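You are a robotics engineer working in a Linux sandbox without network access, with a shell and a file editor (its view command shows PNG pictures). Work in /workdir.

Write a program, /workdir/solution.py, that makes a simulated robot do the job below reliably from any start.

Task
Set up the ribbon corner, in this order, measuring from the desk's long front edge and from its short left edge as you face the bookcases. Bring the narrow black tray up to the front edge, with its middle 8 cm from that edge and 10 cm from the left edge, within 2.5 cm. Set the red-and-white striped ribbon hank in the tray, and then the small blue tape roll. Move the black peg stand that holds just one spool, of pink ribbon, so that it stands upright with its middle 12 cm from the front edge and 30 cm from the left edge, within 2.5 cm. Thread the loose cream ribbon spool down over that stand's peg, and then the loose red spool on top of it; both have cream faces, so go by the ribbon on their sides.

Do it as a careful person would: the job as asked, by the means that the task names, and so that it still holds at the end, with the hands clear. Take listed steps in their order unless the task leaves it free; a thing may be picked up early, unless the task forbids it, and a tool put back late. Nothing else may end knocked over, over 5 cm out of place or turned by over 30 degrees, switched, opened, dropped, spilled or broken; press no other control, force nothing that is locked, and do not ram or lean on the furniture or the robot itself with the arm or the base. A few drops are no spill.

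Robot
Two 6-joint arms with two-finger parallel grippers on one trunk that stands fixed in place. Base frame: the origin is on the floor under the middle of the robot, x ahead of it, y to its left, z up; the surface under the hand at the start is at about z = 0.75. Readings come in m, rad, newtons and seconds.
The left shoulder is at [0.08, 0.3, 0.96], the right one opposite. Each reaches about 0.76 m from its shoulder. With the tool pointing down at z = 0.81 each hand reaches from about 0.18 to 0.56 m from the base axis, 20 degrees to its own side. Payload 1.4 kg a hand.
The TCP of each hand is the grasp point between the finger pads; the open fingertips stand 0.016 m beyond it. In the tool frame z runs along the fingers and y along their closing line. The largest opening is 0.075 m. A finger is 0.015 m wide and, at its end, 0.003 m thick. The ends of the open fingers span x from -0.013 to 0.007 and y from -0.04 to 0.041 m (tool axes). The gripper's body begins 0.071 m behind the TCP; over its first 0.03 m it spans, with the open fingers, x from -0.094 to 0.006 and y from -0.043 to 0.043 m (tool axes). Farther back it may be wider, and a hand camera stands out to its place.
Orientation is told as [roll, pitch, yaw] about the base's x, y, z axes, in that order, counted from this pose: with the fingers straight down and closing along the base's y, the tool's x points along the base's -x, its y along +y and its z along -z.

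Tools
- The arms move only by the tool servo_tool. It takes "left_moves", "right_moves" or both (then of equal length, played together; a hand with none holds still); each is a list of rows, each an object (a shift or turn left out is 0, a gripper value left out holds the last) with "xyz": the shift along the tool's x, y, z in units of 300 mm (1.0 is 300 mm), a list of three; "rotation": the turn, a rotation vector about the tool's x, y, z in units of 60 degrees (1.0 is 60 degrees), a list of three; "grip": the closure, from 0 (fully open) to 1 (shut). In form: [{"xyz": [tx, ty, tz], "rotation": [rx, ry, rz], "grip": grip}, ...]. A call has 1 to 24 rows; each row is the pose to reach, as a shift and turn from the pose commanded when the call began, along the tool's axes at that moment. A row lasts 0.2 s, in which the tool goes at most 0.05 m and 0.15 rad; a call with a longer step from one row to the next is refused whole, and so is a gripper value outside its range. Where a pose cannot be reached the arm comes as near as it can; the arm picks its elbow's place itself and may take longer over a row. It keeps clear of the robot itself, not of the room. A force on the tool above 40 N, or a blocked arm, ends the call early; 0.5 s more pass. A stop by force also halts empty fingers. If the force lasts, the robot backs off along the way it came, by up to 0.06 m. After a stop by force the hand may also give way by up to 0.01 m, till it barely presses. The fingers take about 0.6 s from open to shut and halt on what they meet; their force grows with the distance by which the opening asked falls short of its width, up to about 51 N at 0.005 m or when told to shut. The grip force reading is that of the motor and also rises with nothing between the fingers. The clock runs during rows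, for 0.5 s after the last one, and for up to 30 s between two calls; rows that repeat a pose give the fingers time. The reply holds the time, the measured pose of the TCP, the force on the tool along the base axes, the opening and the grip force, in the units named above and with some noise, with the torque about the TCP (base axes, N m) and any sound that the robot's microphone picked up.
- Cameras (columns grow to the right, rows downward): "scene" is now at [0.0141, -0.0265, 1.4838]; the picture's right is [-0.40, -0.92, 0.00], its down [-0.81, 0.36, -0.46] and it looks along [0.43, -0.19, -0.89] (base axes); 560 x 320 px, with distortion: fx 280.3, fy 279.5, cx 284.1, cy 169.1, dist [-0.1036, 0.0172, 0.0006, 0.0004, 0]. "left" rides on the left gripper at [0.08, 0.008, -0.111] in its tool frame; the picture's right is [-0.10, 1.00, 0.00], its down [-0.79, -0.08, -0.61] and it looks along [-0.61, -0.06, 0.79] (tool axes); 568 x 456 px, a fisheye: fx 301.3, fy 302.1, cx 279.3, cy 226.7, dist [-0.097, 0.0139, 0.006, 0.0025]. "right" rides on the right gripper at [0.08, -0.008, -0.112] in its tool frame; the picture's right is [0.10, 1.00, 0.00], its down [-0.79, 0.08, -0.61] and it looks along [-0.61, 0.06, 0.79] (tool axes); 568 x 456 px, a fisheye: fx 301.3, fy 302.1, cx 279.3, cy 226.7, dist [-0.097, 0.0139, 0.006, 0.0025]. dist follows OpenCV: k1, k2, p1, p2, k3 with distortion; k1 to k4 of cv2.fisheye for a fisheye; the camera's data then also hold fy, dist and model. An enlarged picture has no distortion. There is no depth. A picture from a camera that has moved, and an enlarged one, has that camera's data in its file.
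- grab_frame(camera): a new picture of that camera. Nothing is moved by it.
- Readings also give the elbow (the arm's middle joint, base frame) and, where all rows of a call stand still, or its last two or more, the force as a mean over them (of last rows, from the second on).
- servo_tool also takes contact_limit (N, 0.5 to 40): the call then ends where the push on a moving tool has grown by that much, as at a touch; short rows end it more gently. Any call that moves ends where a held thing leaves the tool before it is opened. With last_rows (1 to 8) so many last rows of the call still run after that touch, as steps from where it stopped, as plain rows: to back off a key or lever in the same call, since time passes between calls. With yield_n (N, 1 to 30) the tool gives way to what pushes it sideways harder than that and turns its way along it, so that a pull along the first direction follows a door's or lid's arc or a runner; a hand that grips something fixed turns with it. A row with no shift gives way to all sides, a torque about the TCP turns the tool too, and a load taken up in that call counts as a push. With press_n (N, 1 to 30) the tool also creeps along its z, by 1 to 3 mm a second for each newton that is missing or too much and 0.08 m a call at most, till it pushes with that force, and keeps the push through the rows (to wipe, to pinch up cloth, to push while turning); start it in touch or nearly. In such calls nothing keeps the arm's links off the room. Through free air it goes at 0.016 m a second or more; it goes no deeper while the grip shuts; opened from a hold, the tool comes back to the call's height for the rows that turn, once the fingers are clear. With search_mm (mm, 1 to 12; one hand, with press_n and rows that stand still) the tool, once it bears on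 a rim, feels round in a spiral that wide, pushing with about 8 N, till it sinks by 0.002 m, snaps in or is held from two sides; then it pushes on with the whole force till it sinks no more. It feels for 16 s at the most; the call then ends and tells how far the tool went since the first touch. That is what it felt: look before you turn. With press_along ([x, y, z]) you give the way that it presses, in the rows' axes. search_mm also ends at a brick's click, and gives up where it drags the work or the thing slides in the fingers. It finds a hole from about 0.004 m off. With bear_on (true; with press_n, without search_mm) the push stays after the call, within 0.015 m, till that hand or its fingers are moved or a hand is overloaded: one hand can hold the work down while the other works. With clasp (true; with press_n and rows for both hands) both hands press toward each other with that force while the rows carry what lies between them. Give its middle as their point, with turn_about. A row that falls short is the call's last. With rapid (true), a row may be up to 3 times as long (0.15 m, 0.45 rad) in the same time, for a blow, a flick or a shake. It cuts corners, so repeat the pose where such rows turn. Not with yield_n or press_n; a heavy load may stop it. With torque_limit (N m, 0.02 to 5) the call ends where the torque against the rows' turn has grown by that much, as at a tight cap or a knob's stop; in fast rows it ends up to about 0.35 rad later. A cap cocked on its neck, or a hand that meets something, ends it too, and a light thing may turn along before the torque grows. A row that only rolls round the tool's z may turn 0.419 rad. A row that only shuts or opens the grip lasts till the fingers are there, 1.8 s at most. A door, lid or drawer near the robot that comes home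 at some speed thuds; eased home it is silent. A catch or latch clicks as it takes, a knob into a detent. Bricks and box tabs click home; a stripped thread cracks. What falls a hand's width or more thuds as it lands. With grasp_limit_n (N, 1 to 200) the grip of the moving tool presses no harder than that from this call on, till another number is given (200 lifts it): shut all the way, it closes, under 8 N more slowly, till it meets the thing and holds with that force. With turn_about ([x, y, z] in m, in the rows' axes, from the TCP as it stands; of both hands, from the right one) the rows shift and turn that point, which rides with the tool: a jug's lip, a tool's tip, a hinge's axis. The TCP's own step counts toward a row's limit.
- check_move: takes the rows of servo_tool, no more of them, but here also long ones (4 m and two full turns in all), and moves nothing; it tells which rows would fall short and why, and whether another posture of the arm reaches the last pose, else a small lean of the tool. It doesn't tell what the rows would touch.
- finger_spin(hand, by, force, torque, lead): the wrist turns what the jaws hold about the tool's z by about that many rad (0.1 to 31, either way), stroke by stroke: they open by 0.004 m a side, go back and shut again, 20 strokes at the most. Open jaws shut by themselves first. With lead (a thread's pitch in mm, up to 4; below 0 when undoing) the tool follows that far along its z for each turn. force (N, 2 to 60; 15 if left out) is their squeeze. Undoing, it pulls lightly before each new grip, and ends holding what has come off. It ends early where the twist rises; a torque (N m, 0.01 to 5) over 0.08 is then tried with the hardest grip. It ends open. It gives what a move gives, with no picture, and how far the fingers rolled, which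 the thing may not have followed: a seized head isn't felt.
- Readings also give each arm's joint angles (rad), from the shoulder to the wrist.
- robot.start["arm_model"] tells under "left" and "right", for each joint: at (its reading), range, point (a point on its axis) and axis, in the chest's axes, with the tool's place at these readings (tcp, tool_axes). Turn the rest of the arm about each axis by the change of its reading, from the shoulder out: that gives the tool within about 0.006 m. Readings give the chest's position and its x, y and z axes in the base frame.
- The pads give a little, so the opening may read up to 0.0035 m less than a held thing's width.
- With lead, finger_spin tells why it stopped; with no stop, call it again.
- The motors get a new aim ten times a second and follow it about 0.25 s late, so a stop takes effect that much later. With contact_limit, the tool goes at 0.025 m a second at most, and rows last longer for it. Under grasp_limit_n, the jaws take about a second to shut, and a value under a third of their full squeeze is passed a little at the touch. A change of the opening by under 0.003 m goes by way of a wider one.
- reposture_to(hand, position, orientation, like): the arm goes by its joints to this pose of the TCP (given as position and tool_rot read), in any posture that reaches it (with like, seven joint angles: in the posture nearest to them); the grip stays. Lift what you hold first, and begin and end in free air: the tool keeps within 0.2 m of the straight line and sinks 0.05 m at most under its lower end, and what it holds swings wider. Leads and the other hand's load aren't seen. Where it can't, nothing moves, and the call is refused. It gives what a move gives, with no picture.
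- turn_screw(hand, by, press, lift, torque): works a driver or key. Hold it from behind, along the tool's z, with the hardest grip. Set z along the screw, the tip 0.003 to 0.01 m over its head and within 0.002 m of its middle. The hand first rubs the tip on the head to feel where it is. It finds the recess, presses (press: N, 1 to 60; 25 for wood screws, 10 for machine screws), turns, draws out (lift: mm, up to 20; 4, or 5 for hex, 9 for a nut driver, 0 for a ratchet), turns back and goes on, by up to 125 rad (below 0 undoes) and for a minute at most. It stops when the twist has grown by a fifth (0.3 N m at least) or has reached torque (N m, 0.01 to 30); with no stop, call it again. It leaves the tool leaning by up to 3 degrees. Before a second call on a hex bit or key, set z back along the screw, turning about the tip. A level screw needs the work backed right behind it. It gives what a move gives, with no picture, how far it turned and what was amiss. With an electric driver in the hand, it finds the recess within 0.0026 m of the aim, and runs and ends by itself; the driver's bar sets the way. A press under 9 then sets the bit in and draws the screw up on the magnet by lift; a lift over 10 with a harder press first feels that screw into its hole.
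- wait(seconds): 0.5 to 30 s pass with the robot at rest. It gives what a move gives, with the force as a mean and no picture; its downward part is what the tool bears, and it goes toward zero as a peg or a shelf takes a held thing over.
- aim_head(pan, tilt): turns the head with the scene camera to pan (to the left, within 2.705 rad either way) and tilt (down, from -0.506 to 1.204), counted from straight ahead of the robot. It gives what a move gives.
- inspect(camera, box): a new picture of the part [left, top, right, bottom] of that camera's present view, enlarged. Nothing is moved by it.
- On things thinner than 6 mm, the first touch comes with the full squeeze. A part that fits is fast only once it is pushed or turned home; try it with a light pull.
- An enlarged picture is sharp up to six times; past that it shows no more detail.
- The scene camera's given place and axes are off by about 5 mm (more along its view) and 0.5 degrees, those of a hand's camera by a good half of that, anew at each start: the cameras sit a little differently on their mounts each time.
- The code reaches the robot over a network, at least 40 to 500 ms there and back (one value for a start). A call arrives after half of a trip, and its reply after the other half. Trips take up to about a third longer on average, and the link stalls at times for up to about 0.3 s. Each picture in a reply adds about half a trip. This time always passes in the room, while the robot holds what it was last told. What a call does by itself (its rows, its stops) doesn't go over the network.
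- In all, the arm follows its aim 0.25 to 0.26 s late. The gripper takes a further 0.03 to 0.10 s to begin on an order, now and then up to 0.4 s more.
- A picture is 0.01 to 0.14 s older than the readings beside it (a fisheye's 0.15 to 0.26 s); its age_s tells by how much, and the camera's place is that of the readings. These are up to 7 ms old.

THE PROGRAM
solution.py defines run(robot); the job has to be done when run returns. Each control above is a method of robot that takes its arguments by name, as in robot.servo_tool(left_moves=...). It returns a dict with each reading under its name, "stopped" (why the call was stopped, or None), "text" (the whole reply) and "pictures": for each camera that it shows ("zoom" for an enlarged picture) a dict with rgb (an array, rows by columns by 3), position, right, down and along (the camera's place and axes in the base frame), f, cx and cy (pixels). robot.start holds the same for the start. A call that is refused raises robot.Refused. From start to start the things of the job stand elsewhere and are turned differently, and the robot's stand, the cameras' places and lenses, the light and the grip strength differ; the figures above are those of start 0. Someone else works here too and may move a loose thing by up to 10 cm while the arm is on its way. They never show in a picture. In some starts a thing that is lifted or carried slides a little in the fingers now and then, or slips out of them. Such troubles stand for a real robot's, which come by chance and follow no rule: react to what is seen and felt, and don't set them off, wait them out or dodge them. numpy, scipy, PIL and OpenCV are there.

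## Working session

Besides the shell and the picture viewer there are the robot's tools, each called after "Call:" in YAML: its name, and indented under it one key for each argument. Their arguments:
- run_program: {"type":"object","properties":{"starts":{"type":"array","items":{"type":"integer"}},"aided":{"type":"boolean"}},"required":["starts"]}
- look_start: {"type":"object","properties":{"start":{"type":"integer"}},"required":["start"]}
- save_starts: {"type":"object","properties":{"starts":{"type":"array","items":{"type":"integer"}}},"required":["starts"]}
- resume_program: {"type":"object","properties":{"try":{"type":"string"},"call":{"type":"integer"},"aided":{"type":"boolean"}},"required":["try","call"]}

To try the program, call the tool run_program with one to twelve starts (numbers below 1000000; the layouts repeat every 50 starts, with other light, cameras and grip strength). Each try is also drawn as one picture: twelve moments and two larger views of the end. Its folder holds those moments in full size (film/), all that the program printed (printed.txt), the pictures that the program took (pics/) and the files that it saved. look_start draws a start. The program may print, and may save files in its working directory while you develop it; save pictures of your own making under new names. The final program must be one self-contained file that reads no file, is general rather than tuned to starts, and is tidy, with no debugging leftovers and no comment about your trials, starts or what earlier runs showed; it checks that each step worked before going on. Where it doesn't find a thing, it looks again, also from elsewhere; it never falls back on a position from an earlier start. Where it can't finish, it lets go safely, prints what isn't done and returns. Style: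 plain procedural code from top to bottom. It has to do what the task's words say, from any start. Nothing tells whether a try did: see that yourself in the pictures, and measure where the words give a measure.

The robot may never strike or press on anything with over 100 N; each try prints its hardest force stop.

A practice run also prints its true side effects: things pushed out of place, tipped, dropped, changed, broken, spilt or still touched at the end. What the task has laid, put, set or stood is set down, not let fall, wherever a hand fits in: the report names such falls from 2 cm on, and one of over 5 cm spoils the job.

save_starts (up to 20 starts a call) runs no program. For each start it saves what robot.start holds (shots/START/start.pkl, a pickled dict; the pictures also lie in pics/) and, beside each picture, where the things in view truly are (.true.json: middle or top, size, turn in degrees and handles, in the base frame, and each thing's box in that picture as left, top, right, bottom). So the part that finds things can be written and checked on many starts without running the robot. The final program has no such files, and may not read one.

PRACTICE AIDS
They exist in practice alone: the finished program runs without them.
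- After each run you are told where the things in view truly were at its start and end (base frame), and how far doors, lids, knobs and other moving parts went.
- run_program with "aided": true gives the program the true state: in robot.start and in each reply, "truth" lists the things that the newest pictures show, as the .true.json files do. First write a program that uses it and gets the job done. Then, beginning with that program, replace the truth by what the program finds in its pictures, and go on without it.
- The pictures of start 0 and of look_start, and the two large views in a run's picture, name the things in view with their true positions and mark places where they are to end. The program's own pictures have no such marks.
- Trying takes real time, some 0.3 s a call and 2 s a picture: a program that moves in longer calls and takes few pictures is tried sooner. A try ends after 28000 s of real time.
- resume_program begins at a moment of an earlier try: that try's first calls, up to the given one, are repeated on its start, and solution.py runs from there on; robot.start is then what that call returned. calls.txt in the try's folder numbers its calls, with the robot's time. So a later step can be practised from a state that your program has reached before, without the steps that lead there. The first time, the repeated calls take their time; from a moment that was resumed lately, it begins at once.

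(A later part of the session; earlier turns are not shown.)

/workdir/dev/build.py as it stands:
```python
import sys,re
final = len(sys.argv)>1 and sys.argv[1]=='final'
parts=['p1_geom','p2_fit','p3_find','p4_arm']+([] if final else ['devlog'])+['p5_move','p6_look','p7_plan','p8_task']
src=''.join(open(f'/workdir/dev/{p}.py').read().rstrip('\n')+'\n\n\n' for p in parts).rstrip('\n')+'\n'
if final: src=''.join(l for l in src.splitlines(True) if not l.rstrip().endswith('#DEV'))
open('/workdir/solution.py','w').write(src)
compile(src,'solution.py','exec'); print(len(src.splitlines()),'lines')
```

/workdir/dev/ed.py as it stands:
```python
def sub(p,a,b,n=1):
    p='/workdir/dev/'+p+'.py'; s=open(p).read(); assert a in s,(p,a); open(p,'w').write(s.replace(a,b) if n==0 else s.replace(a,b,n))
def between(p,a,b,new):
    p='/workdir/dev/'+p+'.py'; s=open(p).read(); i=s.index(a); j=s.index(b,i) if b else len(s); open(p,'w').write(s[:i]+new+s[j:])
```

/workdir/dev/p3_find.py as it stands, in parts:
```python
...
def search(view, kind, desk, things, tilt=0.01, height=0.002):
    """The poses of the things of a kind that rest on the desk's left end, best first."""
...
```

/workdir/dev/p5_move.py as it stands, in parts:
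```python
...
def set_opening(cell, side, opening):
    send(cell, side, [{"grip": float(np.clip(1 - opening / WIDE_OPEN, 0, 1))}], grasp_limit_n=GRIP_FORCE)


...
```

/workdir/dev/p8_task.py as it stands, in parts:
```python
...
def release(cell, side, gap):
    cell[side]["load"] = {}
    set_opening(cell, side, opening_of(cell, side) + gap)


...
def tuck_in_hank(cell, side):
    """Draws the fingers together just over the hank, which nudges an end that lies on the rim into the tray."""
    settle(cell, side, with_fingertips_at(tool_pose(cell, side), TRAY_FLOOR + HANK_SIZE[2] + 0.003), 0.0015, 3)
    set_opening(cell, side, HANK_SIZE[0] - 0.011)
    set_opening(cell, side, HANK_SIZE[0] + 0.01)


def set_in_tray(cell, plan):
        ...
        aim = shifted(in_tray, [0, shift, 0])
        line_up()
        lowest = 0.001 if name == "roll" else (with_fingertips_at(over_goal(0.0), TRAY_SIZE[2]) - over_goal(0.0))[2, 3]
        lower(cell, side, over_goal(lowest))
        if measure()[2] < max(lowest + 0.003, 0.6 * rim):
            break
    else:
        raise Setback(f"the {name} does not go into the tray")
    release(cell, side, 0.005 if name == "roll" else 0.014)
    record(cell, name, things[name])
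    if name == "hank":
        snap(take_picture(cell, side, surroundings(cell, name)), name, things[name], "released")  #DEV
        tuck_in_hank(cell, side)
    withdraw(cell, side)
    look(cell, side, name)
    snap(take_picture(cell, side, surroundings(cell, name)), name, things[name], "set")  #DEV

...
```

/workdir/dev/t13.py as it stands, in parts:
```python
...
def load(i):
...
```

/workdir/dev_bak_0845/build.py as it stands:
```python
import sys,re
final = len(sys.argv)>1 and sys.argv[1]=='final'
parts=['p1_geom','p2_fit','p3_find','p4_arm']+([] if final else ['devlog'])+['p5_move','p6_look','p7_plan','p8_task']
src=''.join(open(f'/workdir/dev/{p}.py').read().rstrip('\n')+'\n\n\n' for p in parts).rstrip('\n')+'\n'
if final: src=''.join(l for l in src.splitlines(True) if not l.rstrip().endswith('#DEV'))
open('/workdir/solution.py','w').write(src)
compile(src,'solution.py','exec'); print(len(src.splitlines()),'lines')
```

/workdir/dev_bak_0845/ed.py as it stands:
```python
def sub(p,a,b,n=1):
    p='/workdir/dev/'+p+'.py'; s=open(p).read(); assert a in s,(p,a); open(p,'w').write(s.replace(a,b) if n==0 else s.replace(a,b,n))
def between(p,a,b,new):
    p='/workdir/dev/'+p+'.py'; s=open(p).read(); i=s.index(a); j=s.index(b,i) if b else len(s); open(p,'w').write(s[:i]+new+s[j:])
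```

Call:
resume_program:
  try: "038_start65"
  call: 75

```text
start 65: the program ran to its end; ended at 88 s after 8 calls; force stops 0; side effects: ribbon tray is still touched; picture: runs/039_start65/film.png
truly, at the start (base frame, m): ribbon tray middle [0.678, 0.144, 0.758], turned 0.0 degrees; white packing desk middle [0.755, -0.9, 0.375], turned -90.0 degrees; striped ribbon hank middle [0.536, 0.229, 0.757], turned -129.0 degrees; ribbon tray top [0.678, 0.144, 0.754], turned 0.0 degrees; washi tape roll middle [0.444, 0.021, 0.758], turned -151.0 degrees; tall ribbon stand middle [0.536, -0.055, 0.82], turned -120.0 degrees; ribbon spool middle [0.515, -0.165, 0.762], turned -161.0 degrees; ribbon spool middle [0.341, -0.148, 0.762], turned 82.0 degrees; sheet of tissue paper middle [0.405, -0.39, 0.75], its own corners [[0.305, -0.265, 0.75], [0.305, -0.515, 0.75], [0.505, -0.515, 0.75], [0.505, -0.265, 0.75]], 100% lying open; ribbon spool middle [0.536, -0.055, 0.77], turned -120.0 degrees; flat yellow parcel middle [0.703, -0.428, 0.757], turned -32.0 degrees; flat pink parcel middle [0.708, -0.434, 0.764], turned -31.0 degrees; bubble wrap sheet middle [0.699, -0.445, 0.752], turned -90.0 degrees; small filled mailer middle [0.748, -0.427, 0.833], turned -90.0 degrees; crumpled filled mailer middle [0.826, -0.238, 0.85], turned -90.0 degrees
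truly, at the end (base frame, m): ribbon tray middle [0.361, 0.145, 0.758], turned -1.0 degrees; white packing desk middle [0.755, -0.9, 0.375], turned -90.0 degrees; striped ribbon hank middle [0.361, 0.145, 0.761], turned 180.0 degrees; ribbon tray top [0.361, 0.145, 0.754], turned -1.0 degrees; washi tape roll middle [0.444, 0.021, 0.758], turned -151.0 degrees; tall ribbon stand middle [0.536, -0.055, 0.82], turned -120.0 degrees; ribbon spool middle [0.515, -0.165, 0.762], turned -161.0 degrees; ribbon spool middle [0.341, -0.148, 0.762], turned 82.0 degrees; sheet of tissue paper middle [0.405, -0.39, 0.75], its own corners [[0.305, -0.265, 0.75], [0.305, -0.515, 0.75], [0.505, -0.515, 0.75], [0.505, -0.265, 0.75]], 100% lying open; ribbon spool middle [0.536, -0.055, 0.77], turned -120.0 degrees; flat yellow parcel middle [0.703, -0.428, 0.757], turned -32.0 degrees; flat pink parcel middle [0.708, -0.434, 0.764], turned -31.0 degrees; bubble wrap sheet middle [0.699, -0.445, 0.752], turned -90.0 degrees; order card middle [0.58, -0.715, 0.75], turned -90.0 degrees; small filled mailer middle [0.748, -0.427, 0.833], turned -90.0 degrees
start None [0.3577, 0.1522, 0.7799] [-0.073, -0.223, -1.533] [-0.9, 0.7, 0.7] 0.0428 28.5
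gap 0.005 None [0.3584, 0.1518, 0.7809] [-0.072, -0.223, -1.532] [-1.6, 0.6, 1.7] 0.0478 0.1
gap 0.009 None [0.3583, 0.152, 0.7809] [-0.072, -0.223, -1.532] [-0.3, 0.0, 1.5] 0.0518 0.0
gap 0.014 None [0.3581, 0.1518, 0.7808] [-0.072, -0.223, -1.532] [0.5, -0.1, 1.5] 0.0569 0.1
```

```bash
cd /workdir && python3 -c "
import cv2,numpy as np
ims=[cv2.imread(f'runs/039_start65/z{k}.png') for k in range(4)]
ims=[cv2.resize(i,(568,456)) for i in ims]
cv2.imwrite('view/a.png',np.vstack([np.hstack(ims[:2]),np.hstack(ims[2:])]))"
cat > solution.py <<'EOF'
import numpy as np
from PIL import Image

def show(r, tag):
    print(tag, r.get("stopped"), r["left_position"], r["left_tool_rot"], r["left_wrist_force"], r["left_opening"], r["left_gripper_force"])

def run(robot):
    r = robot.start
    show(r, "start") if "left_position" in r else print(r.keys())
    r = robot.servo_tool(left_moves=[{"grip": float(1 - (0.0428 + 0.014) / 0.075)}], grasp_limit_n=35)
    show(r, "gap")
    print(r["text"])
    z = robot.inspect(camera="left", box=[190, 130, 370, 275])
    Image.fromarray(z["pictures"]["zoom"]["rgb"]).save(f"z1.png")
EOF
```

```text
(no output)
```

View /workdir/view/a.png

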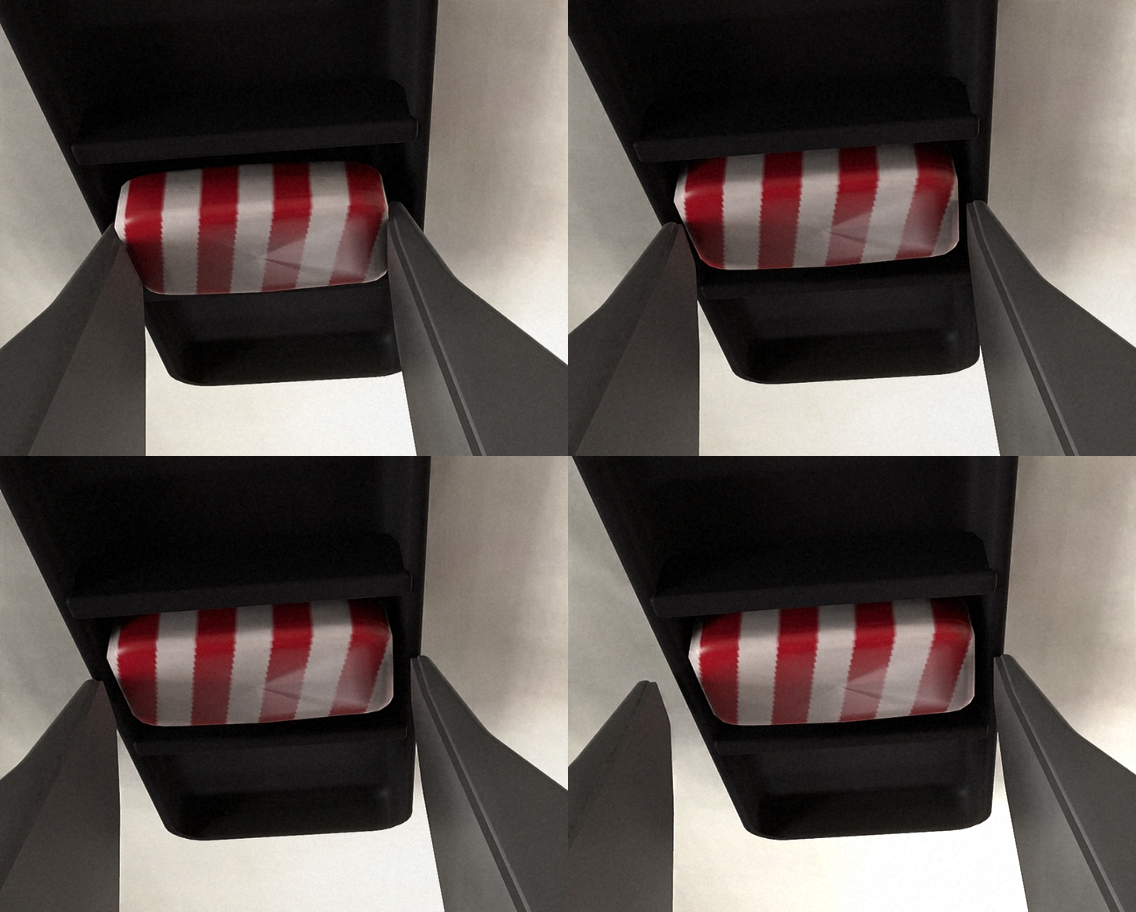

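Call:
resume_program:
  try: "038_start65"
  call: 75

```text
start 65: the program ran to its end; ended at 85 s after 2 calls; force stops 1, the hardest at 40 N; side effects: striped ribbon is still touched; picture: runs/040_start65/film.png
truly, at the start (base frame, m): ribbon tray middle [0.678, 0.144, 0.758], turned 0.0 degrees; white packing desk middle [0.755, -0.9, 0.375], turned -90.0 degrees; striped ribbon hank middle [0.536, 0.229, 0.757], turned -129.0 degrees; ribbon tray top [0.678, 0.144, 0.754], turned 0.0 degrees; washi tape roll middle [0.444, 0.021, 0.758], turned -151.0 degrees; tall ribbon stand middle [0.536, -0.055, 0.82], turned -120.0 degrees; ribbon spool middle [0.515, -0.165, 0.762], turned -161.0 degrees; ribbon spool middle [0.341, -0.148, 0.762], turned 82.0 degrees; sheet of tissue paper middle [0.405, -0.39, 0.75], its own corners [[0.305, -0.265, 0.75], [0.305, -0.515, 0.75], [0.505, -0.515, 0.75], [0.505, -0.265, 0.75]], 100% lying open; ribbon spool middle [0.536, -0.055, 0.77], turned -120.0 degrees; flat yellow parcel middle [0.703, -0.428, 0.757], turned -32.0 degrees; flat pink parcel middle [0.708, -0.434, 0.764], turned -31.0 degrees; bubble wrap sheet middle [0.699, -0.445, 0.752], turned -90.0 degrees; small filled mailer middle [0.748, -0.427, 0.833], turned -90.0 degrees; crumpled filled mailer middle [0.826, -0.238, 0.85], turned -90.0 degrees
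truly, at the end (base frame, m): ribbon tray middle [0.364, 0.145, 0.758], turned -1.0 degrees; white packing desk middle [0.755, -0.9, 0.375], turned -90.0 degrees; striped ribbon hank middle [0.362, 0.145, 0.761], turned 179.0 degrees; ribbon tray top [0.364, 0.145, 0.754], turned -1.0 degrees; washi tape roll middle [0.444, 0.021, 0.758], turned -151.0 degrees; tall ribbon stand middle [0.536, -0.055, 0.82], turned -120.0 degrees; ribbon spool middle [0.515, -0.165, 0.762], turned -161.0 degrees; ribbon spool middle [0.341, -0.148, 0.762], turned 82.0 degrees; sheet of tissue paper middle [0.405, -0.39, 0.75], its own corners [[0.305, -0.265, 0.75], [0.305, -0.515, 0.75], [0.505, -0.515, 0.75], [0.505, -0.265, 0.75]], 100% lying open; ribbon spool middle [0.536, -0.055, 0.77], turned -120.0 degrees; flat yellow parcel middle [0.703, -0.428, 0.757], turned -32.0 degrees; flat pink parcel middle [0.708, -0.434, 0.764], turned -31.0 degrees; bubble wrap sheet middle [0.699, -0.445, 0.752], turned -90.0 degrees; order card middle [0.58, -0.715, 0.75], turned -90.0 degrees; small filled mailer middle [0.748, -0.427, 0.833], turned -90.0 degrees
start None [0.3578, 0.1519, 0.7803] [-0.074, -0.223, -1.532] [-4.3, 2.5, -0.1] 0.0428 28.4
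gap stopped in row 1 (left hand): the force on the tool passed its limit at 40 N (the readings are from after the stop); the commanded pose is now the measured one [0.3582, 0.1521, 0.7812] [-0.072, -0.225, -1.531] [0.4, 0.0, -0.5] 0.0538 0.0
t: 84.5
left_position: [0.3582, 0.1521, 0.7812]
left_tool_rot: [-0.072, -0.225, -1.531]
left_wrist_force: [0.4, 0.0, -0.5]
left_mean force: [-2.58, 1.32, 4.16]
left_wrist_torque: [0.01, 0.0, 0.02]
left_opening: 0.0538
left_gripper_force: 0.0
left_joint angles: [0.459, 0.517, 0.0, 1.997, 0.585, 1.339, -1.075]
left_elbow: [0.1951, 0.2331, 1.1902]
right_position: [0.3288, -0.4291, 0.9205]
right_tool_rot: [-0.002, 0.002, -0.005]
right_wrist_force: [0.0, 0.3, 0.2]
right_mean force: [1.51, -0.29, 0.07]
right_wrist_torque: [0.0, 0.0, 0.0]
right_opening: 0.075
right_gripper_force: 0.0
right_joint angles: [-0.391, 0.278, 0.0, 1.747, 1.119, 1.573, -0.386]
right_elbow: [0.145, -0.335, 1.2139]
left joints allow a turn about the tool's z of: [0.873, -3.316]
chest position: [-0.0002, -0.0001, 0.9601]
chest axes: [[1.0, 0.0, 0.0], [0.0, 1.0, 0.0], [0.0, 0.0, 1.0]]
head pan, tilt: [-0.002, 1.002]
stops so far: 1, the hardest at 40 N
stopped in row 1 (left hand): the force on the tool passed its limit at 40 N (the readings are from after the stop); the commanded pose is now the measured one
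```

```bash
cd /workdir && cat > /tmp/e.py <<'EOF'
exec(open('dev/ed.py').read())
sub('p8_task', """    set_opening(cell, side, HANK_SIZE[0] - 0.011)
    set_opening(cell, side, HANK_SIZE[0] + 0.01)
""", """    for gap in (0.01, -0.011, 0.01):
        set_opening(cell, side, HANK_SIZE[0] + gap)
""")
sub('p8_task', 'release(cell, side, 0.005 if name == "roll" else 0.014)', 'release(cell, side, 0.005 if name == "roll" else 0.006)')
EOF
python3 /tmp/e.py && python3 dev/build.py && grep -n "desk raw" runs/038_*/dev_log.txt | cut -c1-150; cat dev/p3_find.py
```

```text
1790 lines
runs/038_start55/dev_log.txt:1:   9.2 desk raw [0.2829 0.2452] 0.004 closer (array([0.282, 0.245]), np.float64(0.0))
runs/038_start56/dev_log.txt:1:   8.5 desk raw [0.2789 0.2018] -0.004 closer (array([0.2779, 0.2008]), np.float64(-0.004))
runs/038_start59/dev_log.txt:1:   8.7 desk raw [0.285 0.3  ] 0.000 closer (array([0.286, 0.299]), np.float64(0.0))
runs/038_start60/dev_log.txt:1:   8.7 desk raw [0.2873 0.3057] -0.004 closer (array([0.286, 0.303]), np.float64(0.0))
runs/038_start64/dev_log.txt:1:   9.1 desk raw [0.3278 0.2503] 0.013 closer (array([0.3179, 0.2504]), np.float64(0.004))
runs/038_start65/dev_log.txt:1:   8.0 desk raw [0.2778 0.2487] 0.013 closer (array([0.2778, 0.2484]), np.float64(0.009))
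runs/038_start66/dev_log.txt:1:   8.1 desk raw [0.2366 0.2532] 0.017 closer (array([0.2368, 0.2541]), np.float64(0.009))
runs/038_start67/dev_log.txt:1:   7.8 desk raw [0.334 0.198] 0.000 closer (array([0.333, 0.195]), np.float64(0.0))
runs/038_start68/dev_log.txt:1:   8.5 desk raw [0.2719 0.2472] 0.004 closer (array([0.2719, 0.2452]), np.float64(0.004))
runs/038_start69/dev_log.txt:1:   7.7 desk raw [0.2308 0.251 ] 0.009 closer (array([0.2298, 0.25  ]), np.float64(0.009))
runs/038_start70/dev_log.txt:1:   8.7 desk raw [0.2639 0.2422] 0.004 closer (array([0.261, 0.242]), np.float64(0.0))
runs/038_start72/dev_log.txt:1:   7.8 desk raw [0.2863 0.2005] 0.009 closer (array([0.2801, 0.2002]), np.float64(0.004))
# ---------------------------------------------------------------- finding things in a picture

REST_HEIGHT = {"tray": TRAY_SIZE[2] / 2, "hank": HANK_SIZE[2] / 2, "roll": ROLL_HEIGHT / 2,
               "spool": SPOOL_HEIGHT / 2, "stand": 0.0}
GOOD_SHARE = {"tray": 0.6, "hank": 0.5, "roll": 0.6, "spool": 0.55, "stand": 0.6}


def kind_of(name):
    return name.split()[-1]


def lies_in(tray, position):
    return tray is not None and np.all(np.abs(apply(inverse(tray), position)) < TRAY_SIZE / 2 + [0, 0, 0.008])


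def is_threaded(things, name):
    return (name in SPOOLS and name in things and "stand" in things
            and norm(things[name][:2, 3] - things["stand"][:2, 3]) < 0.012 and things[name][2, 3] > DESK_Z + STACK_BASE)


def shapes_of(kind, position, things):
    """The shapes that a kind of thing may show at a position among these things, the likeliest first."""
    if kind == "stand":
        threaded = sum(is_threaded(things, name) for name in SPOOLS)
        return [partial(bare_stand_edges, threaded=threaded) if threaded else stand_edges]
    shapes = {"tray": [tray_edges], "roll": [roll_edges], "spool": [spool_edges],
              "hank": [partial(hank_edges, slant=slant) for slant in (STRIPE_SLANT, -STRIPE_SLANT)]}[kind]
    if kind != "tray" and lies_in(things.get("tray"), position):
        return [upper_part(shape) for shape in shapes]
    return shapes


def match(view, kind, guesses, reach, things, tilt=0.08, height=0.02):
    """The best fit of a kind of thing within reach of the guesses, as pose, share and covariance.

    The black tray is fitted from three sides, as the edge of its shadow may pass for its own.
    """
    results = []
    for rank, shape in enumerate(shapes_of(kind, guesses[0][:3, 3], things)):
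        slid = slide_to_match(view, shape, guesses, reach)
        for nudge in (0.0, 0.004, -0.004) if kind == "tray" else (0.0,):
            guess = shifted(slid, nudge * view["down"])
            if height < 0.01:
                guess = frame(guess[:3, :3], point_at_height(view, project(view, guess[:3, 3]), guesses[0][2, 3]))
            result = fit(view, shape, guess, min(reach, 0.006), 0.001 if kind == "hank" else tilt, height,
                         spin=0.3 if kind in ("tray", "hank") else 0.001)
            results.append((result[1] - 0.15 * rank - 0.6 * abs(yaw_of(result[0] @ inverse(guess))), result))
    return max(results, key=lambda result: result[0])[1]


def likeness(view, kind, spots):
    """How much the picture looks as if such a thing stood at each of these spots."""
    def layer(which, offsets):
        pixels = project(view, spots[:, None] + offsets)
        usable = in_picture(view, pixels) & (sample(view["hidden"], pixels) == 0)
        return sample(view["layers"], pixels)[..., which] * usable

    if kind == "tray":
        return np.clip(layer(DARK, np.vstack([ring(0.01, 0.0, 4), ring(0.022, 0.0, 8)])) - 0.55, 0, 0.2).mean(1)
    if kind == "roll":
        return np.clip(layer(BLUE, ring(0.015, ROLL_HEIGHT / 2, 12)), 0, 0.25).mean(1)
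    if kind == "hank":
        red = np.clip(layer(RED, np.vstack([ring(r, HANK_SIZE[2] / 2, 9) for r in (0.005, 0.012)])), 0, 0.4)
        return red.mean(1) * red.std(1) * 4
    if kind == "spool":
        top = SPOOL_HEIGHT / 2
        return layer(DARK, ring(0.002, top, 4)).mean(1) - np.sort(layer(DARK, ring(0.014, top, 10)), 1)[:, -2]
    heights = np.linspace(0.045, 0.13, 7)[:, None] * UP
    across = 0.011 * unit(np.cross(UP, view["position"] - spots))[:, None]
    beside = np.maximum(layer(DARK, heights + across), layer(DARK, heights - across))
    foot = layer(DARK, ring(0.02, STAND_FOOT + SPOOL_HEIGHT, 8))
    tip = layer(DARK, np.array([[0, 0, STAND_HEIGHT + 0.02]]))[:, 0]
    return np.clip(layer(DARK, heights) - beside, 0, 0.5).mean(1) - 0.3 * np.clip(np.median(foot, 1), 0, 1) - 0.05 * tip


def search(view, kind, desk, things, tilt=0.01, height=0.002):
    """The poses of the things of a kind that rest on the desk's left end, best first."""
    xs, ys = np.arange(0.0, WORK_AREA[0], 0.004), np.arange(-WORK_AREA[1], 0.0, 0.004)
    grid = np.stack([*np.meshgrid(xs, ys, indexing="ij"), np.full((len(xs), len(ys)), REST_HEIGHT[kind])], -1)
    spots = apply(desk, grid.reshape(-1, 3))
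    scores = likeness(view, kind, spots)
    if kind in ("tray", "hank", "roll"):
        scores = cv2.GaussianBlur(scores.reshape(len(xs), len(ys)), (0, 0), 5 if kind == "tray" else 1.5).ravel()
    yaws = {"tray": [np.arange(-90, 90, 7.5)], "hank": np.arange(0, 360, 12).reshape(2, -1)}.get(kind, [[0]])
    found = []
    for _ in range(8 if kind == "spool" else 4):
        spot = spots[np.argmax(scores)]
        if scores.max() < 0.02:
            break
        scores[norm(spots - spot) < (0.06 if kind == "tray" else 0.03)] = 0
        reach = 0.045 if kind == "tray" else 0.014
        results = [match(view, kind, [upright(spot, yaw) for yaw in np.radians(group)], reach, things, tilt, height)
                   for group in yaws]
        pose, share, _ = max(results, key=lambda result: result[1])
        if share > GOOD_SHARE[kind] and all(norm(pose[:3, 3] - rival[:3, 3]) > 0.02 for _, rival in found):
            found.append((share, pose))
    return [pose for _, pose in sorted(found, key=lambda result: -result[0])]


def ribbon_redness(view, pose):
    """How red the side of a spool is against its face, or None if the side doesn't show."""
    eye = apply(inverse(pose), view["position"])
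    top = SPOOL_HEIGHT / 2 * np.sign(eye[2])
    side = np.vstack([ring(RIBBON_RADIUS, z * top) for z in (-0.6, -0.3, 0.0, 0.3)])
    crossing = side + (eye - side) * ((top - side[:, 2]) / (eye[2] - side[:, 2]))[:, None]
    facing = np.sum(unit(side * [1, 1, 0]) * (eye - side), 1) > 0
    pixels = project(view, apply(pose, side[facing & (norm(crossing[:, :2]) > SPOOL_RADIUS + 0.0015)]))
    if len(pixels) < 10 or not in_picture(view, pixels).all():
        return None
    rgb = view["rgb"].astype(np.float32)
    ribbon = np.median(sample(rgb, pixels), axis=0) + 1
    face = np.median(sample(rgb, project(view, apply(pose, ring(0.02, top)))), axis=0) + 1
    return np.log(ribbon[0] / ribbon[1]) - np.log(face[0] / face[1])


def top_view(view, image, origin, xs, ys):
    """The picture laid out on the desk's plane, over a grid in the origin's frame, and where it shows."""
    grid = np.stack([*np.meshgrid(xs, ys, indexing="ij"), np.zeros((len(xs), len(ys)))], -1)
    pixels = project(view, apply(origin, grid))
    return sample(image, pixels), in_picture(view, pixels) & (sample(view["hidden"], pixels) == 0)


def sharp_lines(strip, shown):
    """How sharply the colour changes from row to row of a top view; soft shadows count little."""
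    strip = cv2.blur(strip, (9, 1))
    bend = norm(3 * (strip[8:-4] - strip[4:-8]) - (strip[12:] - strip[:-12])) * shown[12:] * shown[:-12]
    return np.pad(bend, ((6, 6), (0, 0)))


def find_desk(view):
    """The desk's frame: origin at the front left corner, x away from the front edge, y to the left."""
    colours = cv2.GaussianBlur(np.log(view["rgb"] + np.float32(8)), (0, 0), 0.6)
    best, origin = 0.0, None
    xs, ys = np.arange(0.36, 0.7, 0.005), np.arange(0.05, 0.5, 0.001)
    for angle in np.radians(np.arange(-10, 10.1, 0.25)):
        strip, shown = top_view(view, colours, upright(DESK_Z * UP, angle), xs, ys)
        scores = np.percentile(sharp_lines(strip.swapaxes(0, 1), shown.T), 35, axis=1)
        if scores.max() > max(best, 0.08):
            best, origin = scores.max(), upright(DESK_Z * UP, angle) @ upright([0, ys[np.argmax(scores)], 0])
    if origin is None:
        return None
    xs = np.arange(0.08, 0.56, 0.001)
    strip, shown = top_view(view, colours, origin, xs, np.arange(-0.009, 0.0095, 0.001))
    left_edge = np.minimum(sharp_lines(strip.swapaxes(0, 1), shown.T).max(0), 0.5 * best)
    lines = np.zeros(len(xs))
    for angle in np.radians(np.arange(-1, 1.1, 0.25)):
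        strip, shown = top_view(view, colours, origin @ upright([0, 0, 0], angle), xs, np.arange(-0.42, -0.01, 0.005))
        lines = np.maximum(lines, np.percentile(sharp_lines(strip, shown), 35, axis=1))
    # Floor boards and patches of sun run like the front edge too: it is the innermost line that ends the left one.
    for row in range(len(xs) - 41, 45, -1):
        if lines[row] > 0.06 and lines[row] == lines[row - 4:row + 5].max():
            if lines[row] > 0.25 or left_edge[row - 45:row - 15].mean() < 0.6 * left_edge[row:row + 40].mean():
                return origin @ upright([xs[row], 0, 0])
    return None


def find_parcels(view, desk):
    """How far each centimetre of the desk lies from the tall pink parcels."""
    xs, ys = np.arange(0.0, 0.9, 0.01), -np.arange(0.0, 0.9, 0.01)
    layers, shown = top_view(view, view["layers"] / np.maximum(view["light"], 0.1)[..., None], desk, xs, ys)
    dark, red, blue = layers[..., DARK], layers[..., RED], layers[..., BLUE]
    pink = shown & (dark < 2.0) & (red > 0.14) & (red + blue > -0.06)
    pink = cv2.morphologyEx(pink.astype(np.uint8), cv2.MORPH_OPEN, np.ones((5, 5), np.uint8))
    _, patches, sizes, _ = cv2.connectedComponentsWithStats(pink)
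    pink[sizes[patches, cv2.CC_STAT_AREA] < 90] = 0
    return 0.01 * cv2.distanceTransform(1 - pink, cv2.DIST_L2, 5) - 0.025
```

```bash
cd /workdir && cat dev/p6_look.py; ls shots | tr '\n' ' '
```

```text
# ---------------------------------------------------------------- looking

def learn_mount(arm, view, outline):
    """Finds how a hand's camera sits on its mount from the fingers in its picture; the clearest picture counts."""
    mount, share, _ = fit(view, lambda eye: outline, np.eye(4), 0.005, 0.004, 0.004, 0.004, 0.004)
    if share > arm["mount share"]:
        arm["mount"], arm["mount share"] = mount, share
        note(f"   mount {np.round(mount[:3, 3] * 1e3, 2)} share {share:.2f}")  #DEV


def box_around(cell, camera, points):
    """The part of a camera's view that shows these points."""
    lens = cell["scene lens"] if camera == "scene" else moved_view(cell[camera]["lens"], tool_pose(cell, camera))
    size = np.array(lens["rgb"].shape[1::-1])
    pixels = np.clip(project(lens, points), 0, size)
    form = size / size[1] if camera == "scene" else np.ones(2)
    half = form * np.clip(np.max(np.ptp(pixels, axis=0) / form) / 2 + 4, size[1] / 12, size[1] / 2 - 1)
    middle = np.clip((pixels.min(0) + pixels.max(0)) / 2, half, size - half)
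    return [int(value) for value in (*(middle - half), *(middle + half))]


def reading_in(cell, side, picture):
    """What the tool's readings were when its camera took this picture."""
    lens = cell[side]["lens"]
    return frame(camera_axes(picture).T, picture["position"]) @ inverse(frame(camera_axes(lens).T, lens["position"]))


def steady_picture(cell, camera, around):
    """A picture as it comes; it is taken again if the hand that bears the camera has not yet come to rest."""
    robot = cell["robot"]
    for _ in range(3):
        if around is None:
            picture = robot.grab_frame(camera=camera)["pictures"][camera]
        else:
            picture = robot.inspect(camera=camera, box=box_around(cell, camera, around))["pictures"]["zoom"]
        if camera == "scene":
            break
        if norm(reading_in(cell, camera, picture)[:3, 3] - cell["reply"][f"{camera}_position"]) < 0.003:
            break
        note(f"CREPT {camera} elbow {np.degrees(joints_for(camera, read_pose(cell['reply'], camera))[0][2]):.0f}")  #DEV
        cell["reply"] = robot.wait(seconds=1.5)
        update_load(cell, camera)
    return picture


def take_picture(cell, camera, around=None):
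    """A new picture, enlarged to the given points if any, with the hands marked as hidden."""
    view = prepared(steady_picture(cell, camera, around))
    if camera != "scene":
        arm, reading, opening = cell[camera], reading_in(cell, camera, view), opening_of(cell, camera)
        if around is None and opening > WIDE_OPEN - 0.0005:
            learn_mount(arm, moved_view(view, inverse(reading)), finger_edges(camera))
        view["tool"] = corrected(camera, arm["errors"], frame(reading[:3, :3], cell["reply"][f"{camera}_position"]))
        view = moved_view(view, view["tool"] @ inverse(reading @ arm["mount"]))
        hide(view, [apply(view["tool"], part) for part in finger_parts(opening) + HAND_PARTS[camera][:2]])
    for side in SHOULDERS:
        if side != camera:
            hide(view, hand_in_room(cell, side))
    return view


def surroundings(cell, name):
    points = np.vstack(thing_in_room(cell, name))
    return points + 0.008 * unit(points - points.mean(0))


def riders_on(cell, name):
    """The things that go along when this one is moved."""
    things = cell["things"]
    if name == "tray":
        return [rider for rider in ("hank", "roll") if rider in things and lies_in(things[name], things[rider][:3, 3])]
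    return [rider for rider in things if name == "stand" and is_threaded(things, rider)]


def record(cell, name, pose):
    """Notes a thing as resting at a pose, on the desk or in the tray."""
    things, kind = cell["things"], kind_of(name)
    floor = TRAY_FLOOR if kind in ("hank", "roll") and lies_in(things.get("tray"), pose[:3, 3]) else 0.0
    yaw = yaw_of(pose) if kind in ("tray", "hank") else 0.0
    pose = upright([*pose[:2, 3], DESK_Z + floor + REST_HEIGHT[kind]], yaw)
    for rider in riders_on(cell, name) if name in things else []:
        things[rider] = pose @ inverse(things[name]) @ things[rider]
    things[name] = pose


def covers_of(cell, view, name):
    """The other things that may come between a camera and this one."""
    distances = {thing: norm(pose[:3, 3] - view["position"]) for thing, pose in cell["things"].items()}
    held, riders = [*cell["left"]["load"], *cell["right"]["load"]], riders_on(cell, name)
    nearer = [thing for thing in distances if (thing in held or distances[thing] < distances[name])
              and name not in (thing, *riders_on(cell, thing)) and thing not in riders]
    return nearer + (riders if name == "tray" else [])


def follow(cell, view, name, reach, tilt=0.08, height=0.02, shown=0.25):
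    """Seeks a known thing near its last pose if enough of it is shown; returns its pose and covariance, or None."""
    kind, pose = kind_of(name), cell["things"][name]
    view = dict(view, hidden=view["hidden"].copy())
    for cover in covers_of(cell, view, name):
        hide(view, thing_in_room(cell, cover))
    shape = shapes_of(kind, pose[:3, 3], cell["things"])[0]
    if len(edges_in_view(view, shape, pose)[0]) < shown * len(shape(apply(inverse(pose), view["position"]))):
        return None
    pose, share, covariance = match(view, kind, [pose], reach, cell["things"], tilt, height)
    snap(view, kind, pose, f"{name} {share:.2f}")  #DEV
    return (pose, covariance) if share > GOOD_SHARE[kind] else None


def learn_errors(cell, side, reading, sightings):
    """Corrects an arm's errors by the known things that its camera sees (a Kalman filter); returns those in place."""
    arm, in_place = cell[side], []
    joints = joints_for(side, reading)[0]
    drift = 0.003 ** 2 + (0.012 * np.minimum(np.abs(joints - arm["joints"]), 1.0)) ** 2
    arm["spread"] = arm["spread"] + np.diag([*drift, 0.001 ** 2, 0.001 ** 2, 0.0003 ** 2])
    arm["joints"] = joints
    tool = corrected(side, arm["errors"], reading)
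    for name in sorted(sightings, key=lambda name: norm((tool @ sightings[name][0] - cell["things"][name])[:2, 3])):
        (in_tool, covariance), known = sightings[name], cell["things"][name]
        seen = corrected(side, arm["errors"], reading) @ in_tool
        nudged = [corrected(side, arm["errors"] + 1e-4 * one, reading) @ in_tool for one in np.eye(9)]
        changes = [[*turn_vector(pose[:3, :3] @ seen[:3, :3].T), *(pose - seen)[:3, 3]] for pose in nudged]
        slopes = np.transpose(changes) / 1e-4
        misfit = np.array([*turn_vector(turn_onto(seen[:3, 2], UP)), *(known - seen)[:3, 3]])
        tilt = 0.06 if name in ("hank", "roll") else 0.01
        noise = covariance + np.diag([tilt, tilt, 1.0, 0.002, 0.002, 0.001]) ** 2
        expected = slopes @ arm["spread"] @ slopes.T + noise
        for rows in ([0, 1, 3, 4, 5], [0, 1, 5]):
            weights = np.linalg.inv(expected[np.ix_(rows, rows)])
            if misfit[rows] @ weights @ misfit[rows] < 20:
                gain = arm["spread"] @ slopes[rows].T @ weights
                arm["errors"] = arm["errors"] + gain @ misfit[rows]
                arm["spread"] = arm["spread"] - gain @ slopes[rows] @ arm["spread"]
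                arm["has looked"] = True
                in_place += [name] if len(rows) == 5 else []
                break
        note(f"   {name}: tilt {np.round(np.degrees(misfit[:2]), 1)} pos {np.round(misfit[3:] * 1e3, 1)} rows={len(rows)} chi={misfit[rows] @ weights @ misfit[rows]:.0f}")  #DEV
    return in_place


def review_errors(cell, believed):
    """What the arms have learnt since the last survey stands only if the things are where they were believed to be.

    If they are, and a step went wrong all the same, the arms learn afresh.
    """
    things = cell["things"]
    agreed = all(norm((things[name] - believed[name])[:2, 3]) < 0.014 for name in things if name in believed)
    note(f"REVIEW agreed={agreed} went wrong={cell['went wrong']} {[(name, int(1e3 * norm((pose - believed[name])[:2, 3]))) for name, pose in cell['things'].items() if name in believed and norm((pose - believed[name])[:2, 3]) > 0.003]}")  #DEV
    for side in SHOULDERS:
        arm = cell[side]
        if not agreed:
            arm.update(arm["confirmed"], spread=arm["confirmed"]["spread"] + FIRST_SPREAD / 9)
        elif cell["went wrong"]:
            arm.update(UNTAUGHT)
        arm["confirmed"] = {key: arm[key] for key in UNTAUGHT}
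    cell["went wrong"] = False


def is_landmark(cell, view, name):
    """Whether a thing is near enough, and a spool seen steeply enough, for a hand's camera to measure it."""
    to_eye = view["position"] - cell["things"][name][:3, 3]
    return norm(to_eye) < (0.27 if name in ("hank", "roll") else 0.4) and (name not in SPOOLS or unit(to_eye)[2] > 0.3)


def look(cell, side, wanted=None, closely=False):
    """Measures the resting things that a hand's camera sees, or just one enlarged; says if the wanted one is there."""
    arm, things = cell[side], cell["things"]
    view = take_picture(cell, side, surroundings(cell, wanted) if closely else None)
    reading = as_read(side, arm["errors"], view["tool"])[0]
    sightings = {}
    for name in [wanted] if closely else list(things):
        resting = name not in (*arm["load"], *cell[other(side)]["load"]) and not is_threaded(things, name)
        if name == wanted or (resting and is_landmark(cell, view, name)):
            reach = 0.008 if closely else 0.02 if arm["has looked"] else 0.035
            result = follow(cell, view, name, reach, shown=0.25 if name == wanted else 0.7)
            if result:
                sightings[name] = (inverse(view["tool"]) @ result[0], result[1])
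                note(f"   rel {name} {np.round(sightings[name][0][:3, 3] * 1e3, 1)} zoom={closely}")  #DEV
    in_place = learn_errors(cell, side, reading, sightings)
    tool = corrected(side, arm["errors"], reading)
    for name in sorted(sightings, key=lambda name: name != "tray"):
        if name == wanted or norm(sightings[name][0][:3, 3]) < 0.12:
            record(cell, name, tool @ sightings[name][0])
    update_load(cell, side)
    note(f"  look {side}: {list(sightings)} shift {1e3 * norm((tool - view['tool'])[:3, 3]):.0f} errors {np.round(np.degrees(arm['errors'][:6]), 1)} {np.round(arm['errors'][6:] * 1e3, 1)}")  #DEV
    if len(in_place) == 1 and norm((tool - view["tool"])[:3, 3]) > 0.025:
        raise Doubt(f"the {in_place[0]} may have been moved")
    return wanted in sightings


def slide_between_pads(before, after):
    """The change from one pose in the hand to another, as far as the flat pads allow it."""
    rotation = turn(turn_vector(after[:3, :3] @ before[:3, :3].T) * [0, 1, 0])
    return frame(rotation, (after[:3, 3] - rotation @ before[:3, 3]) * [1, 0, 1])


def look_at_load(cell, side):
    """Measures how the load sits between the fingers; not so the hank, which is squeezed out of shape there."""
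    arm = cell[side]
    name = next(iter(arm["load"]))
    if name == "hank":
        return
    for _ in range(2):
        view = take_picture(cell, side, surroundings(cell, name))
        result = follow(cell, view, name, 0.012)
        if result:
            slide = slide_between_pads(arm["load"][name], inverse(view["tool"]) @ result[0])
            note(f"   in hand {name}: {np.round(((slide @ arm['load'][name]) - arm['load'][name])[:3, 3] * 1e3, 1)} rot {np.round(np.degrees(turn_vector(slide[:3, :3])), 1)} at {np.round((inverse(view['tool']) @ result[0])[:3, 3] * 1e3, 1)}")  #DEV
            arm["load"] = {carried: slide @ in_hand for carried, in_hand in arm["load"].items()}
            update_load(cell, side)
            return
    raise Setback(f"the {name} is not seen between the fingers")


def spool_name(cell, view, pose):
    """Which spool this is, by the ribbon on its side."""
    redness = ribbon_redness(view, pose)
    if "tool" not in view and (redness is None or 0.04 < redness < 0.25):
        view = take_picture(cell, "scene", apply(pose, thing_parts("spool")[0]))
        redness = ribbon_redness(view, fit(view, spool_edges, pose, tilt=0.01, height=0.002)[0])
    note(f"  redness {redness}")  #DEV
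    if redness is None or 0.07 < redness < 0.2:
        return None
    return "red spool" if redness > 0.1 else "cream spool"


def seek(cell, view, missing):
    """Searches a picture for the missing things and strikes those that it finds off the list."""
    things = cell["things"]
    leeway = (0.06, 0.02) if "tool" in view else (0.01, 0.002)
    for kind in ("tray", "stand", "roll", "hank", "spool"):
        if not any(kind_of(name) == kind for name in missing):
            continue
        unknown = dict(view, hidden=view["hidden"].copy())
        for name in things:
            if name not in missing and name != "tray" and not is_threaded(things, name):
                hide(unknown, thing_in_room(cell, name))
        for pose in search(unknown, kind, cell["desk"], things, *leeway):
            snap(view, kind, pose, f"found {kind}")  #DEV
            name = spool_name(cell, view, pose) if kind == "spool" else kind
            if name in missing:
                record(cell, name, pose)
                missing.remove(name)


def count_stack(cell):
    """Sees by the height of the top face how many of the loose spools are on the stand."""
    things = cell["things"]
    view = take_picture(cell, "scene", apply(things["stand"], np.vstack([ring(0.05, 0.0), ring(0.05, 0.1)])))
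    seats = [shifted(things["stand"], UP * (STACK_BASE + (level - 0.5) * SPOOL_HEIGHT)) for level in range(3)]
    shares = [fit(view, spool_edges, seat, 0.003, 0.01, 0.001, 0.001, 0.001)[1] for seat in seats]
    snap(view, "spool", seats[np.argmax(shares)], f"stack {np.round(shares, 2)}")  #DEV
    for level, name in enumerate(SPOOLS, 1) if max(shares) > GOOD_SHARE["spool"] else []:
        if level <= np.argmax(shares):
            things[name] = seats[level]
        elif is_threaded(things, name):
            del things[name]


def work_area(cell, xs=(-0.06, WORK_AREA[0] - 0.06), ys=(0.05, 0.04 - WORK_AREA[1])):
    return apply(cell["desk"], [[x, y, 0.0] for x in xs for y in ys])


def survey(cell):
    """Finds all things anew: from the head, then in closer pictures, then with the hands' cameras."""
    for side in SHOULDERS:
        park(cell, side)
    view = take_picture(cell, "scene", work_area(cell))
    things, believed, missing = cell["things"], dict(cell["things"]), []
    for name in NAMES:
        if name == SPOOLS[0] and "stand" not in missing and any(is_threaded(things, spool) for spool in SPOOLS):
            count_stack(cell)
        if not is_threaded(things, name):
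            result = name in things and follow(cell, view, name, 0.02, 0.01, 0.002)
            if result:
                record(cell, name, result[0])
            else:
                missing.append(name)
    seek(cell, view, missing)
    for xs, ys in product(((-0.03, 0.2), (0.15, 0.4), (0.33, WORK_AREA[0])), ((0.03, -0.38), (-0.3, -WORK_AREA[1]))):
        if missing:
            seek(cell, take_picture(cell, "scene", work_area(cell, xs, ys)), missing)
    review_errors(cell, believed)
    for x, y in LOOKOUTS:
        if missing:
            side = "left" if y > -0.25 else "right"
            travel(cell, side, hand_pose(apply(cell["desk"], [x, y, 0.17]), 0.0, 0.3))
            look(cell, side)
            seek(cell, take_picture(cell, side), missing)
            park(cell, side)
    for name in missing:
        things.pop(name, None)
    note_things(cell)  #DEV


def get_bearings(cell):
    """Clears the view, turns the head to the desk and finds its corner and the parcels on it."""
    for side in SHOULDERS:
        move_to(cell, side, shifted(tool_pose(cell, side), UP * 0.04))
        move_to(cell, side, hand_pose(PARKED[side]))
    for pan, tilt in ((0.0, 1.0), (0.25, 1.15), (-0.25, 0.9)):
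        cell["reply"] = cell["robot"].aim_head(pan=pan, tilt=tilt)
        view = cell["scene lens"] = take_picture(cell, "scene")
        cell["desk"] = find_desk(view)
        if cell["desk"] is not None:
            closer = find_desk(take_picture(cell, "scene", work_area(cell, (-0.08, 0.42), (0.06, -0.45))))
            note(f"desk raw {cell['desk'][:2, 3]} {yaw_of(cell['desk']):.3f} closer {None if closer is None else (closer[:2, 3], round(yaw_of(closer), 3))}")  #DEV
            if closer is not None and norm(closer[:3, 3] - cell["desk"][:3, 3]) < 0.025:
                cell["desk"] = closer
            cell["parcels"] = find_parcels(view, cell["desk"])
            return
    raise Setback("the desk's corner was not found")


0 1 10 11 12 13 14 15 16 17 18 19 2 20 21 22 23 24 25 26 27 28 29 3 30 31 32 33 34 35 36 37 38 39 4 5 6 7 8 9 
```

```bash
cd /workdir && python3 - <<'EOF'
import json,glob,re
import numpy as np
truth={}
for s in range(40):
    for f in glob.glob(f'shots/{s}/pics/*scene*.true.json'):
        d=json.load(open(f))
        items = d if isinstance(d,list) else d.get('things',d)
        for t in items:
            if 'desk' in t.get('name',''):
                truth[s]=(t['middle'][0]-0.475,t['middle'][1]+1.15)
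print(len(truth))
errs=[]
for f in sorted(glob.glob('runs/03[3-8]_start*/dev_log.txt')):
    s=int(re.search(r'start(\d+)',f).group(1))
    line=[l for l in open(f) if 'desk raw' in l]
    if not line or s%50 not in truth: continue
    n=[float(x) for x in re.findall(r'-?\d+\.\d*',line[0].split('desk raw')[1])]
    t=truth[s%50]
    if len(n)<6: print(s,'no closer',n,t); continue
    errs.append((s,*(1e3*(np.array(n[0:2])-t)),*(1e3*(np.array(n[3:5])-t)),n[5]*1e3))
e=np.array(errs)
print(np.round(e[np.argsort(-np.hypot(e[:,3],e[:,4]))][:8],1))
print(e[:,1:].mean(0).round(1),e[:,1:].std(0).round(1))
EOF
```

```text
Traceback (most recent call last):
  File "<stdin>", line 10, in <module>
KeyError: 'middle'
```

```bash
cd /workdir && ls shots/14/pics && python3 -c "
import json,glob
d=json.load(open(glob.glob('shots/14/pics/*scene*.true.json')[0]))
items = d if isinstance(d,list) else d.get('things',d)
print([t for t in items if 'desk' in str(t)][:2])"; grep -n "for gap in\|else 0.006" dev/p8_task.py; wc -l solution.py
```

```text
000_left.json
000_left.png
000_left.true.json
000_right.json
000_right.png
000_right.true.json
000_scene.json
000_scene.png
000_scene.true.json
[{'name': 'white packing desk', 'centre': [0.805, -0.9, 0.375], 'size': [2.3, 0.95, 0.75], 'yaw': -90.0, 'tilt': 0, 'foot_top_z': [0.0, 0.75], 'box': [225, 32, 590, 269]}]
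101:    for gap in (0.01, -0.011, 0.01):
141:    release(cell, side, 0.005 if name == "roll" else 0.006)
1790 solution.py
```

```bash
cd /workdir && cat > dev/t40.py <<'EOF'
import json,glob,re
import numpy as np
truth={}
for s in range(40):
    for f in glob.glob(f'shots/{s}/pics/*.true.json'):
        d=json.load(open(f))
        items = d if isinstance(d,list) else d.get('things',d)
        for t in items:
            if 'packing desk' in t.get('name',''):
                truth[s]=(t['centre'][0]-0.475,t['centre'][1]+1.15)
print(len(truth))
errs=[]
for f in sorted(glob.glob('runs/03[3-8]_start*/dev_log.txt')+glob.glob('runs/04[1-9]_start*/dev_log.txt')):
    s=int(re.search(r'start(\d+)',f).group(1))
    line=[l for l in open(f) if 'desk raw' in l]
    if not line or s%50 not in truth: continue
    n=[float(x) for x in re.findall(r'-?\d+\.\d*',line[0].split('desk raw')[1])]
    t=truth[s%50]
    if len(n)<6: print(s,'no closer',n,t); continue
    errs.append((s,*(1e3*(np.array(n[0:2])-t)),*(1e3*(np.array(n[3:5])-t)),n[5]*1e3))
e=np.array(errs)
np.set_printoptions(suppress=True)
print(len(e)); print(np.round(e[np.argsort(-np.hypot(e[:,3],e[:,4]))][:8],1))
print(e[:,1:].mean(0).round(1),e[:,1:].std(0).round(1))
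EOF
python3 dev/t40.py
```

```text
40
42
[[ 81.   -1.    3.  189.    1.    0. ]
 [ 70.  -16.1  -7.8 -19.   -8.    0. ]
 [ 20.  -10.1  10.2 -10.1   9.2   4. ]
 [ 16.   -5.1 -11.   -6.1 -12.    9. ]
 [ 62.   -0.7  -7.1  -9.8  -8.6   4. ]
 [ 39.  -12.2   3.9 -12.1   3.    4. ]
 [ 64.   -2.2   0.3 -12.1   0.4   4. ]
 [ 68.   -8.1  -2.8  -8.1  -4.8   4. ]]
[-0.4  0.2  3.6 -0.9  0.7] [ 6.3  4.4 29.7  4.3  5.5]
```

```bash
cd /workdir && cat > dev/t41.py <<'EOF'
import json,glob,re
import numpy as np
np.set_printoptions(suppress=True,linewidth=150)
truth={}
for s in range(40):
    T=truth.setdefault(s,{})
    for f in glob.glob(f'shots/{s}/pics/*.true.json'):
        for t in json.load(open(f)):
            if 'packing desk' in t['name']: T['desk']=np.array([t['centre'][0]-0.475,t['centre'][1]+1.15])
            if 'washi' in t['name'] and 'centre' in t: T['roll']=np.array(t['centre'][:2])
            if 'tall ribbon stand' in t['name'] and 'centre' in t: T['stand']=np.array(t['centre'][:2])
            if t['name']=='ribbon tray' and 'centre' in t: T['tray']=np.array(t['centre'][:2])
rows=[]
for f in sorted(glob.glob('runs/0[2-9]*_start*/dev_log.txt')):
    s=int(re.search(r'start(\d+)',f).group(1)); L=open(f).read().split('\n')
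    line=[l for l in L if 'desk raw' in l]
    if not line or s%50 not in truth: continue
    n=[float(x) for x in re.findall(r'-?\d+\.\d*',line[0].split('desk raw')[1])]
    T=truth[s%50]
    if len(n)<6: continue
    offs=[]
    for name in ('roll','stand','tray'):
        m=[l for l in L if f'= {name} [' in l]
        if m and name in T:
            p=[float(x) for x in re.findall(r'-?\d+\.\d*',m[0].split('[')[1])][:2]
            offs.append(np.array(p)-T[name])
    if not offs: continue
    o=np.median(offs,0)
    rows.append((int(f[5:8]),s,*(1e3*(np.array(n[0:2])-T['desk']-o)),*(1e3*(np.array(n[3:5])-T['desk']-o))))
e=np.array(rows); e=e[np.unique(e[:,1],return_index=True)[1]]
print(len(e)); 
bad=e[(np.abs(e[:,2:]).max(1)>6)]
print(np.round(bad,1))
EOF
python3 dev/t41.py
```

```text
Traceback (most recent call last):
  File "/workdir/dev/t41.py", line 9, in <module>
    if 'packing desk' in t['name']: T['desk']=np.array([t['centre'][0]-0.475,t['centre'][1]+1.15])
                         ~^^^^^^^^
TypeError: string indices must be integers, not 'str'
```

```bash
cd /workdir && sed -i 's/for t in json.load(open(f)):/d=json.load(open(f))\n        for t in (d if isinstance(d,list) else d["things"]):/' dev/t41.py && python3 dev/t41.py
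```

```text
67
[[ 20.    0.  122.9 -13.3 220.7 -14.4]
 [ 27.   11.   -5.3   6.6  -1.6   4.1]
 [ 26.   12.   -7.7  -0.4   3.2  -1.8]
 [ 29.   14.   -9.3  -0.6   2.8  -1. ]
 [ 34.   17.   -9.1   2.9  -0.2   2.4]
 [ 24.   21.    2.5   0.1  -8.6  -1.4]
 [ 27.   25.   -2.2   1.4 238.8   1.4]
 [ 37.   62.    7.9  -1.8  -1.2  -3.3]
 [ 38.   64.   -3.1   0.4 -13.    0.5]
 [ 26.   71.    8.1   0.9   4.    0.5]
 [ 28.   75.    0.6  -0.1 244.6  -3.1]
 [ 37.   81.    0.2   2.6 190.2   0.6]
 [ 28.   86.    6.9  -1.1  -1.   -1.5]]
```

```bash
cd /workdir && ls runs/037_start81/pics | sed -n 7,12p; ls runs/028_start75/pics | sed -n 7,12p; python3 - <<'EOF'
import cv2,glob,numpy as np
rows=[]
for r in ('037_start81','028_start75','038_start64'):
    fs=sorted(f for f in glob.glob(f'runs/{r}/pics/*.png') if not f.split('/')[-1].startswith('000'))[:2]
    rows.append(np.hstack([cv2.resize(cv2.imread(f),(560,320)) for f in fs]))
cv2.imwrite('view/a.png',np.vstack(rows))
EOF
```

```text
007_scene.json
007_scene.png
008_zoom.json
008_zoom.png
009_zoom.json
009_zoom.png
007_scene.json
007_scene.png
008_zoom.json
008_zoom.png
009_zoom.json
009_zoom.png
```

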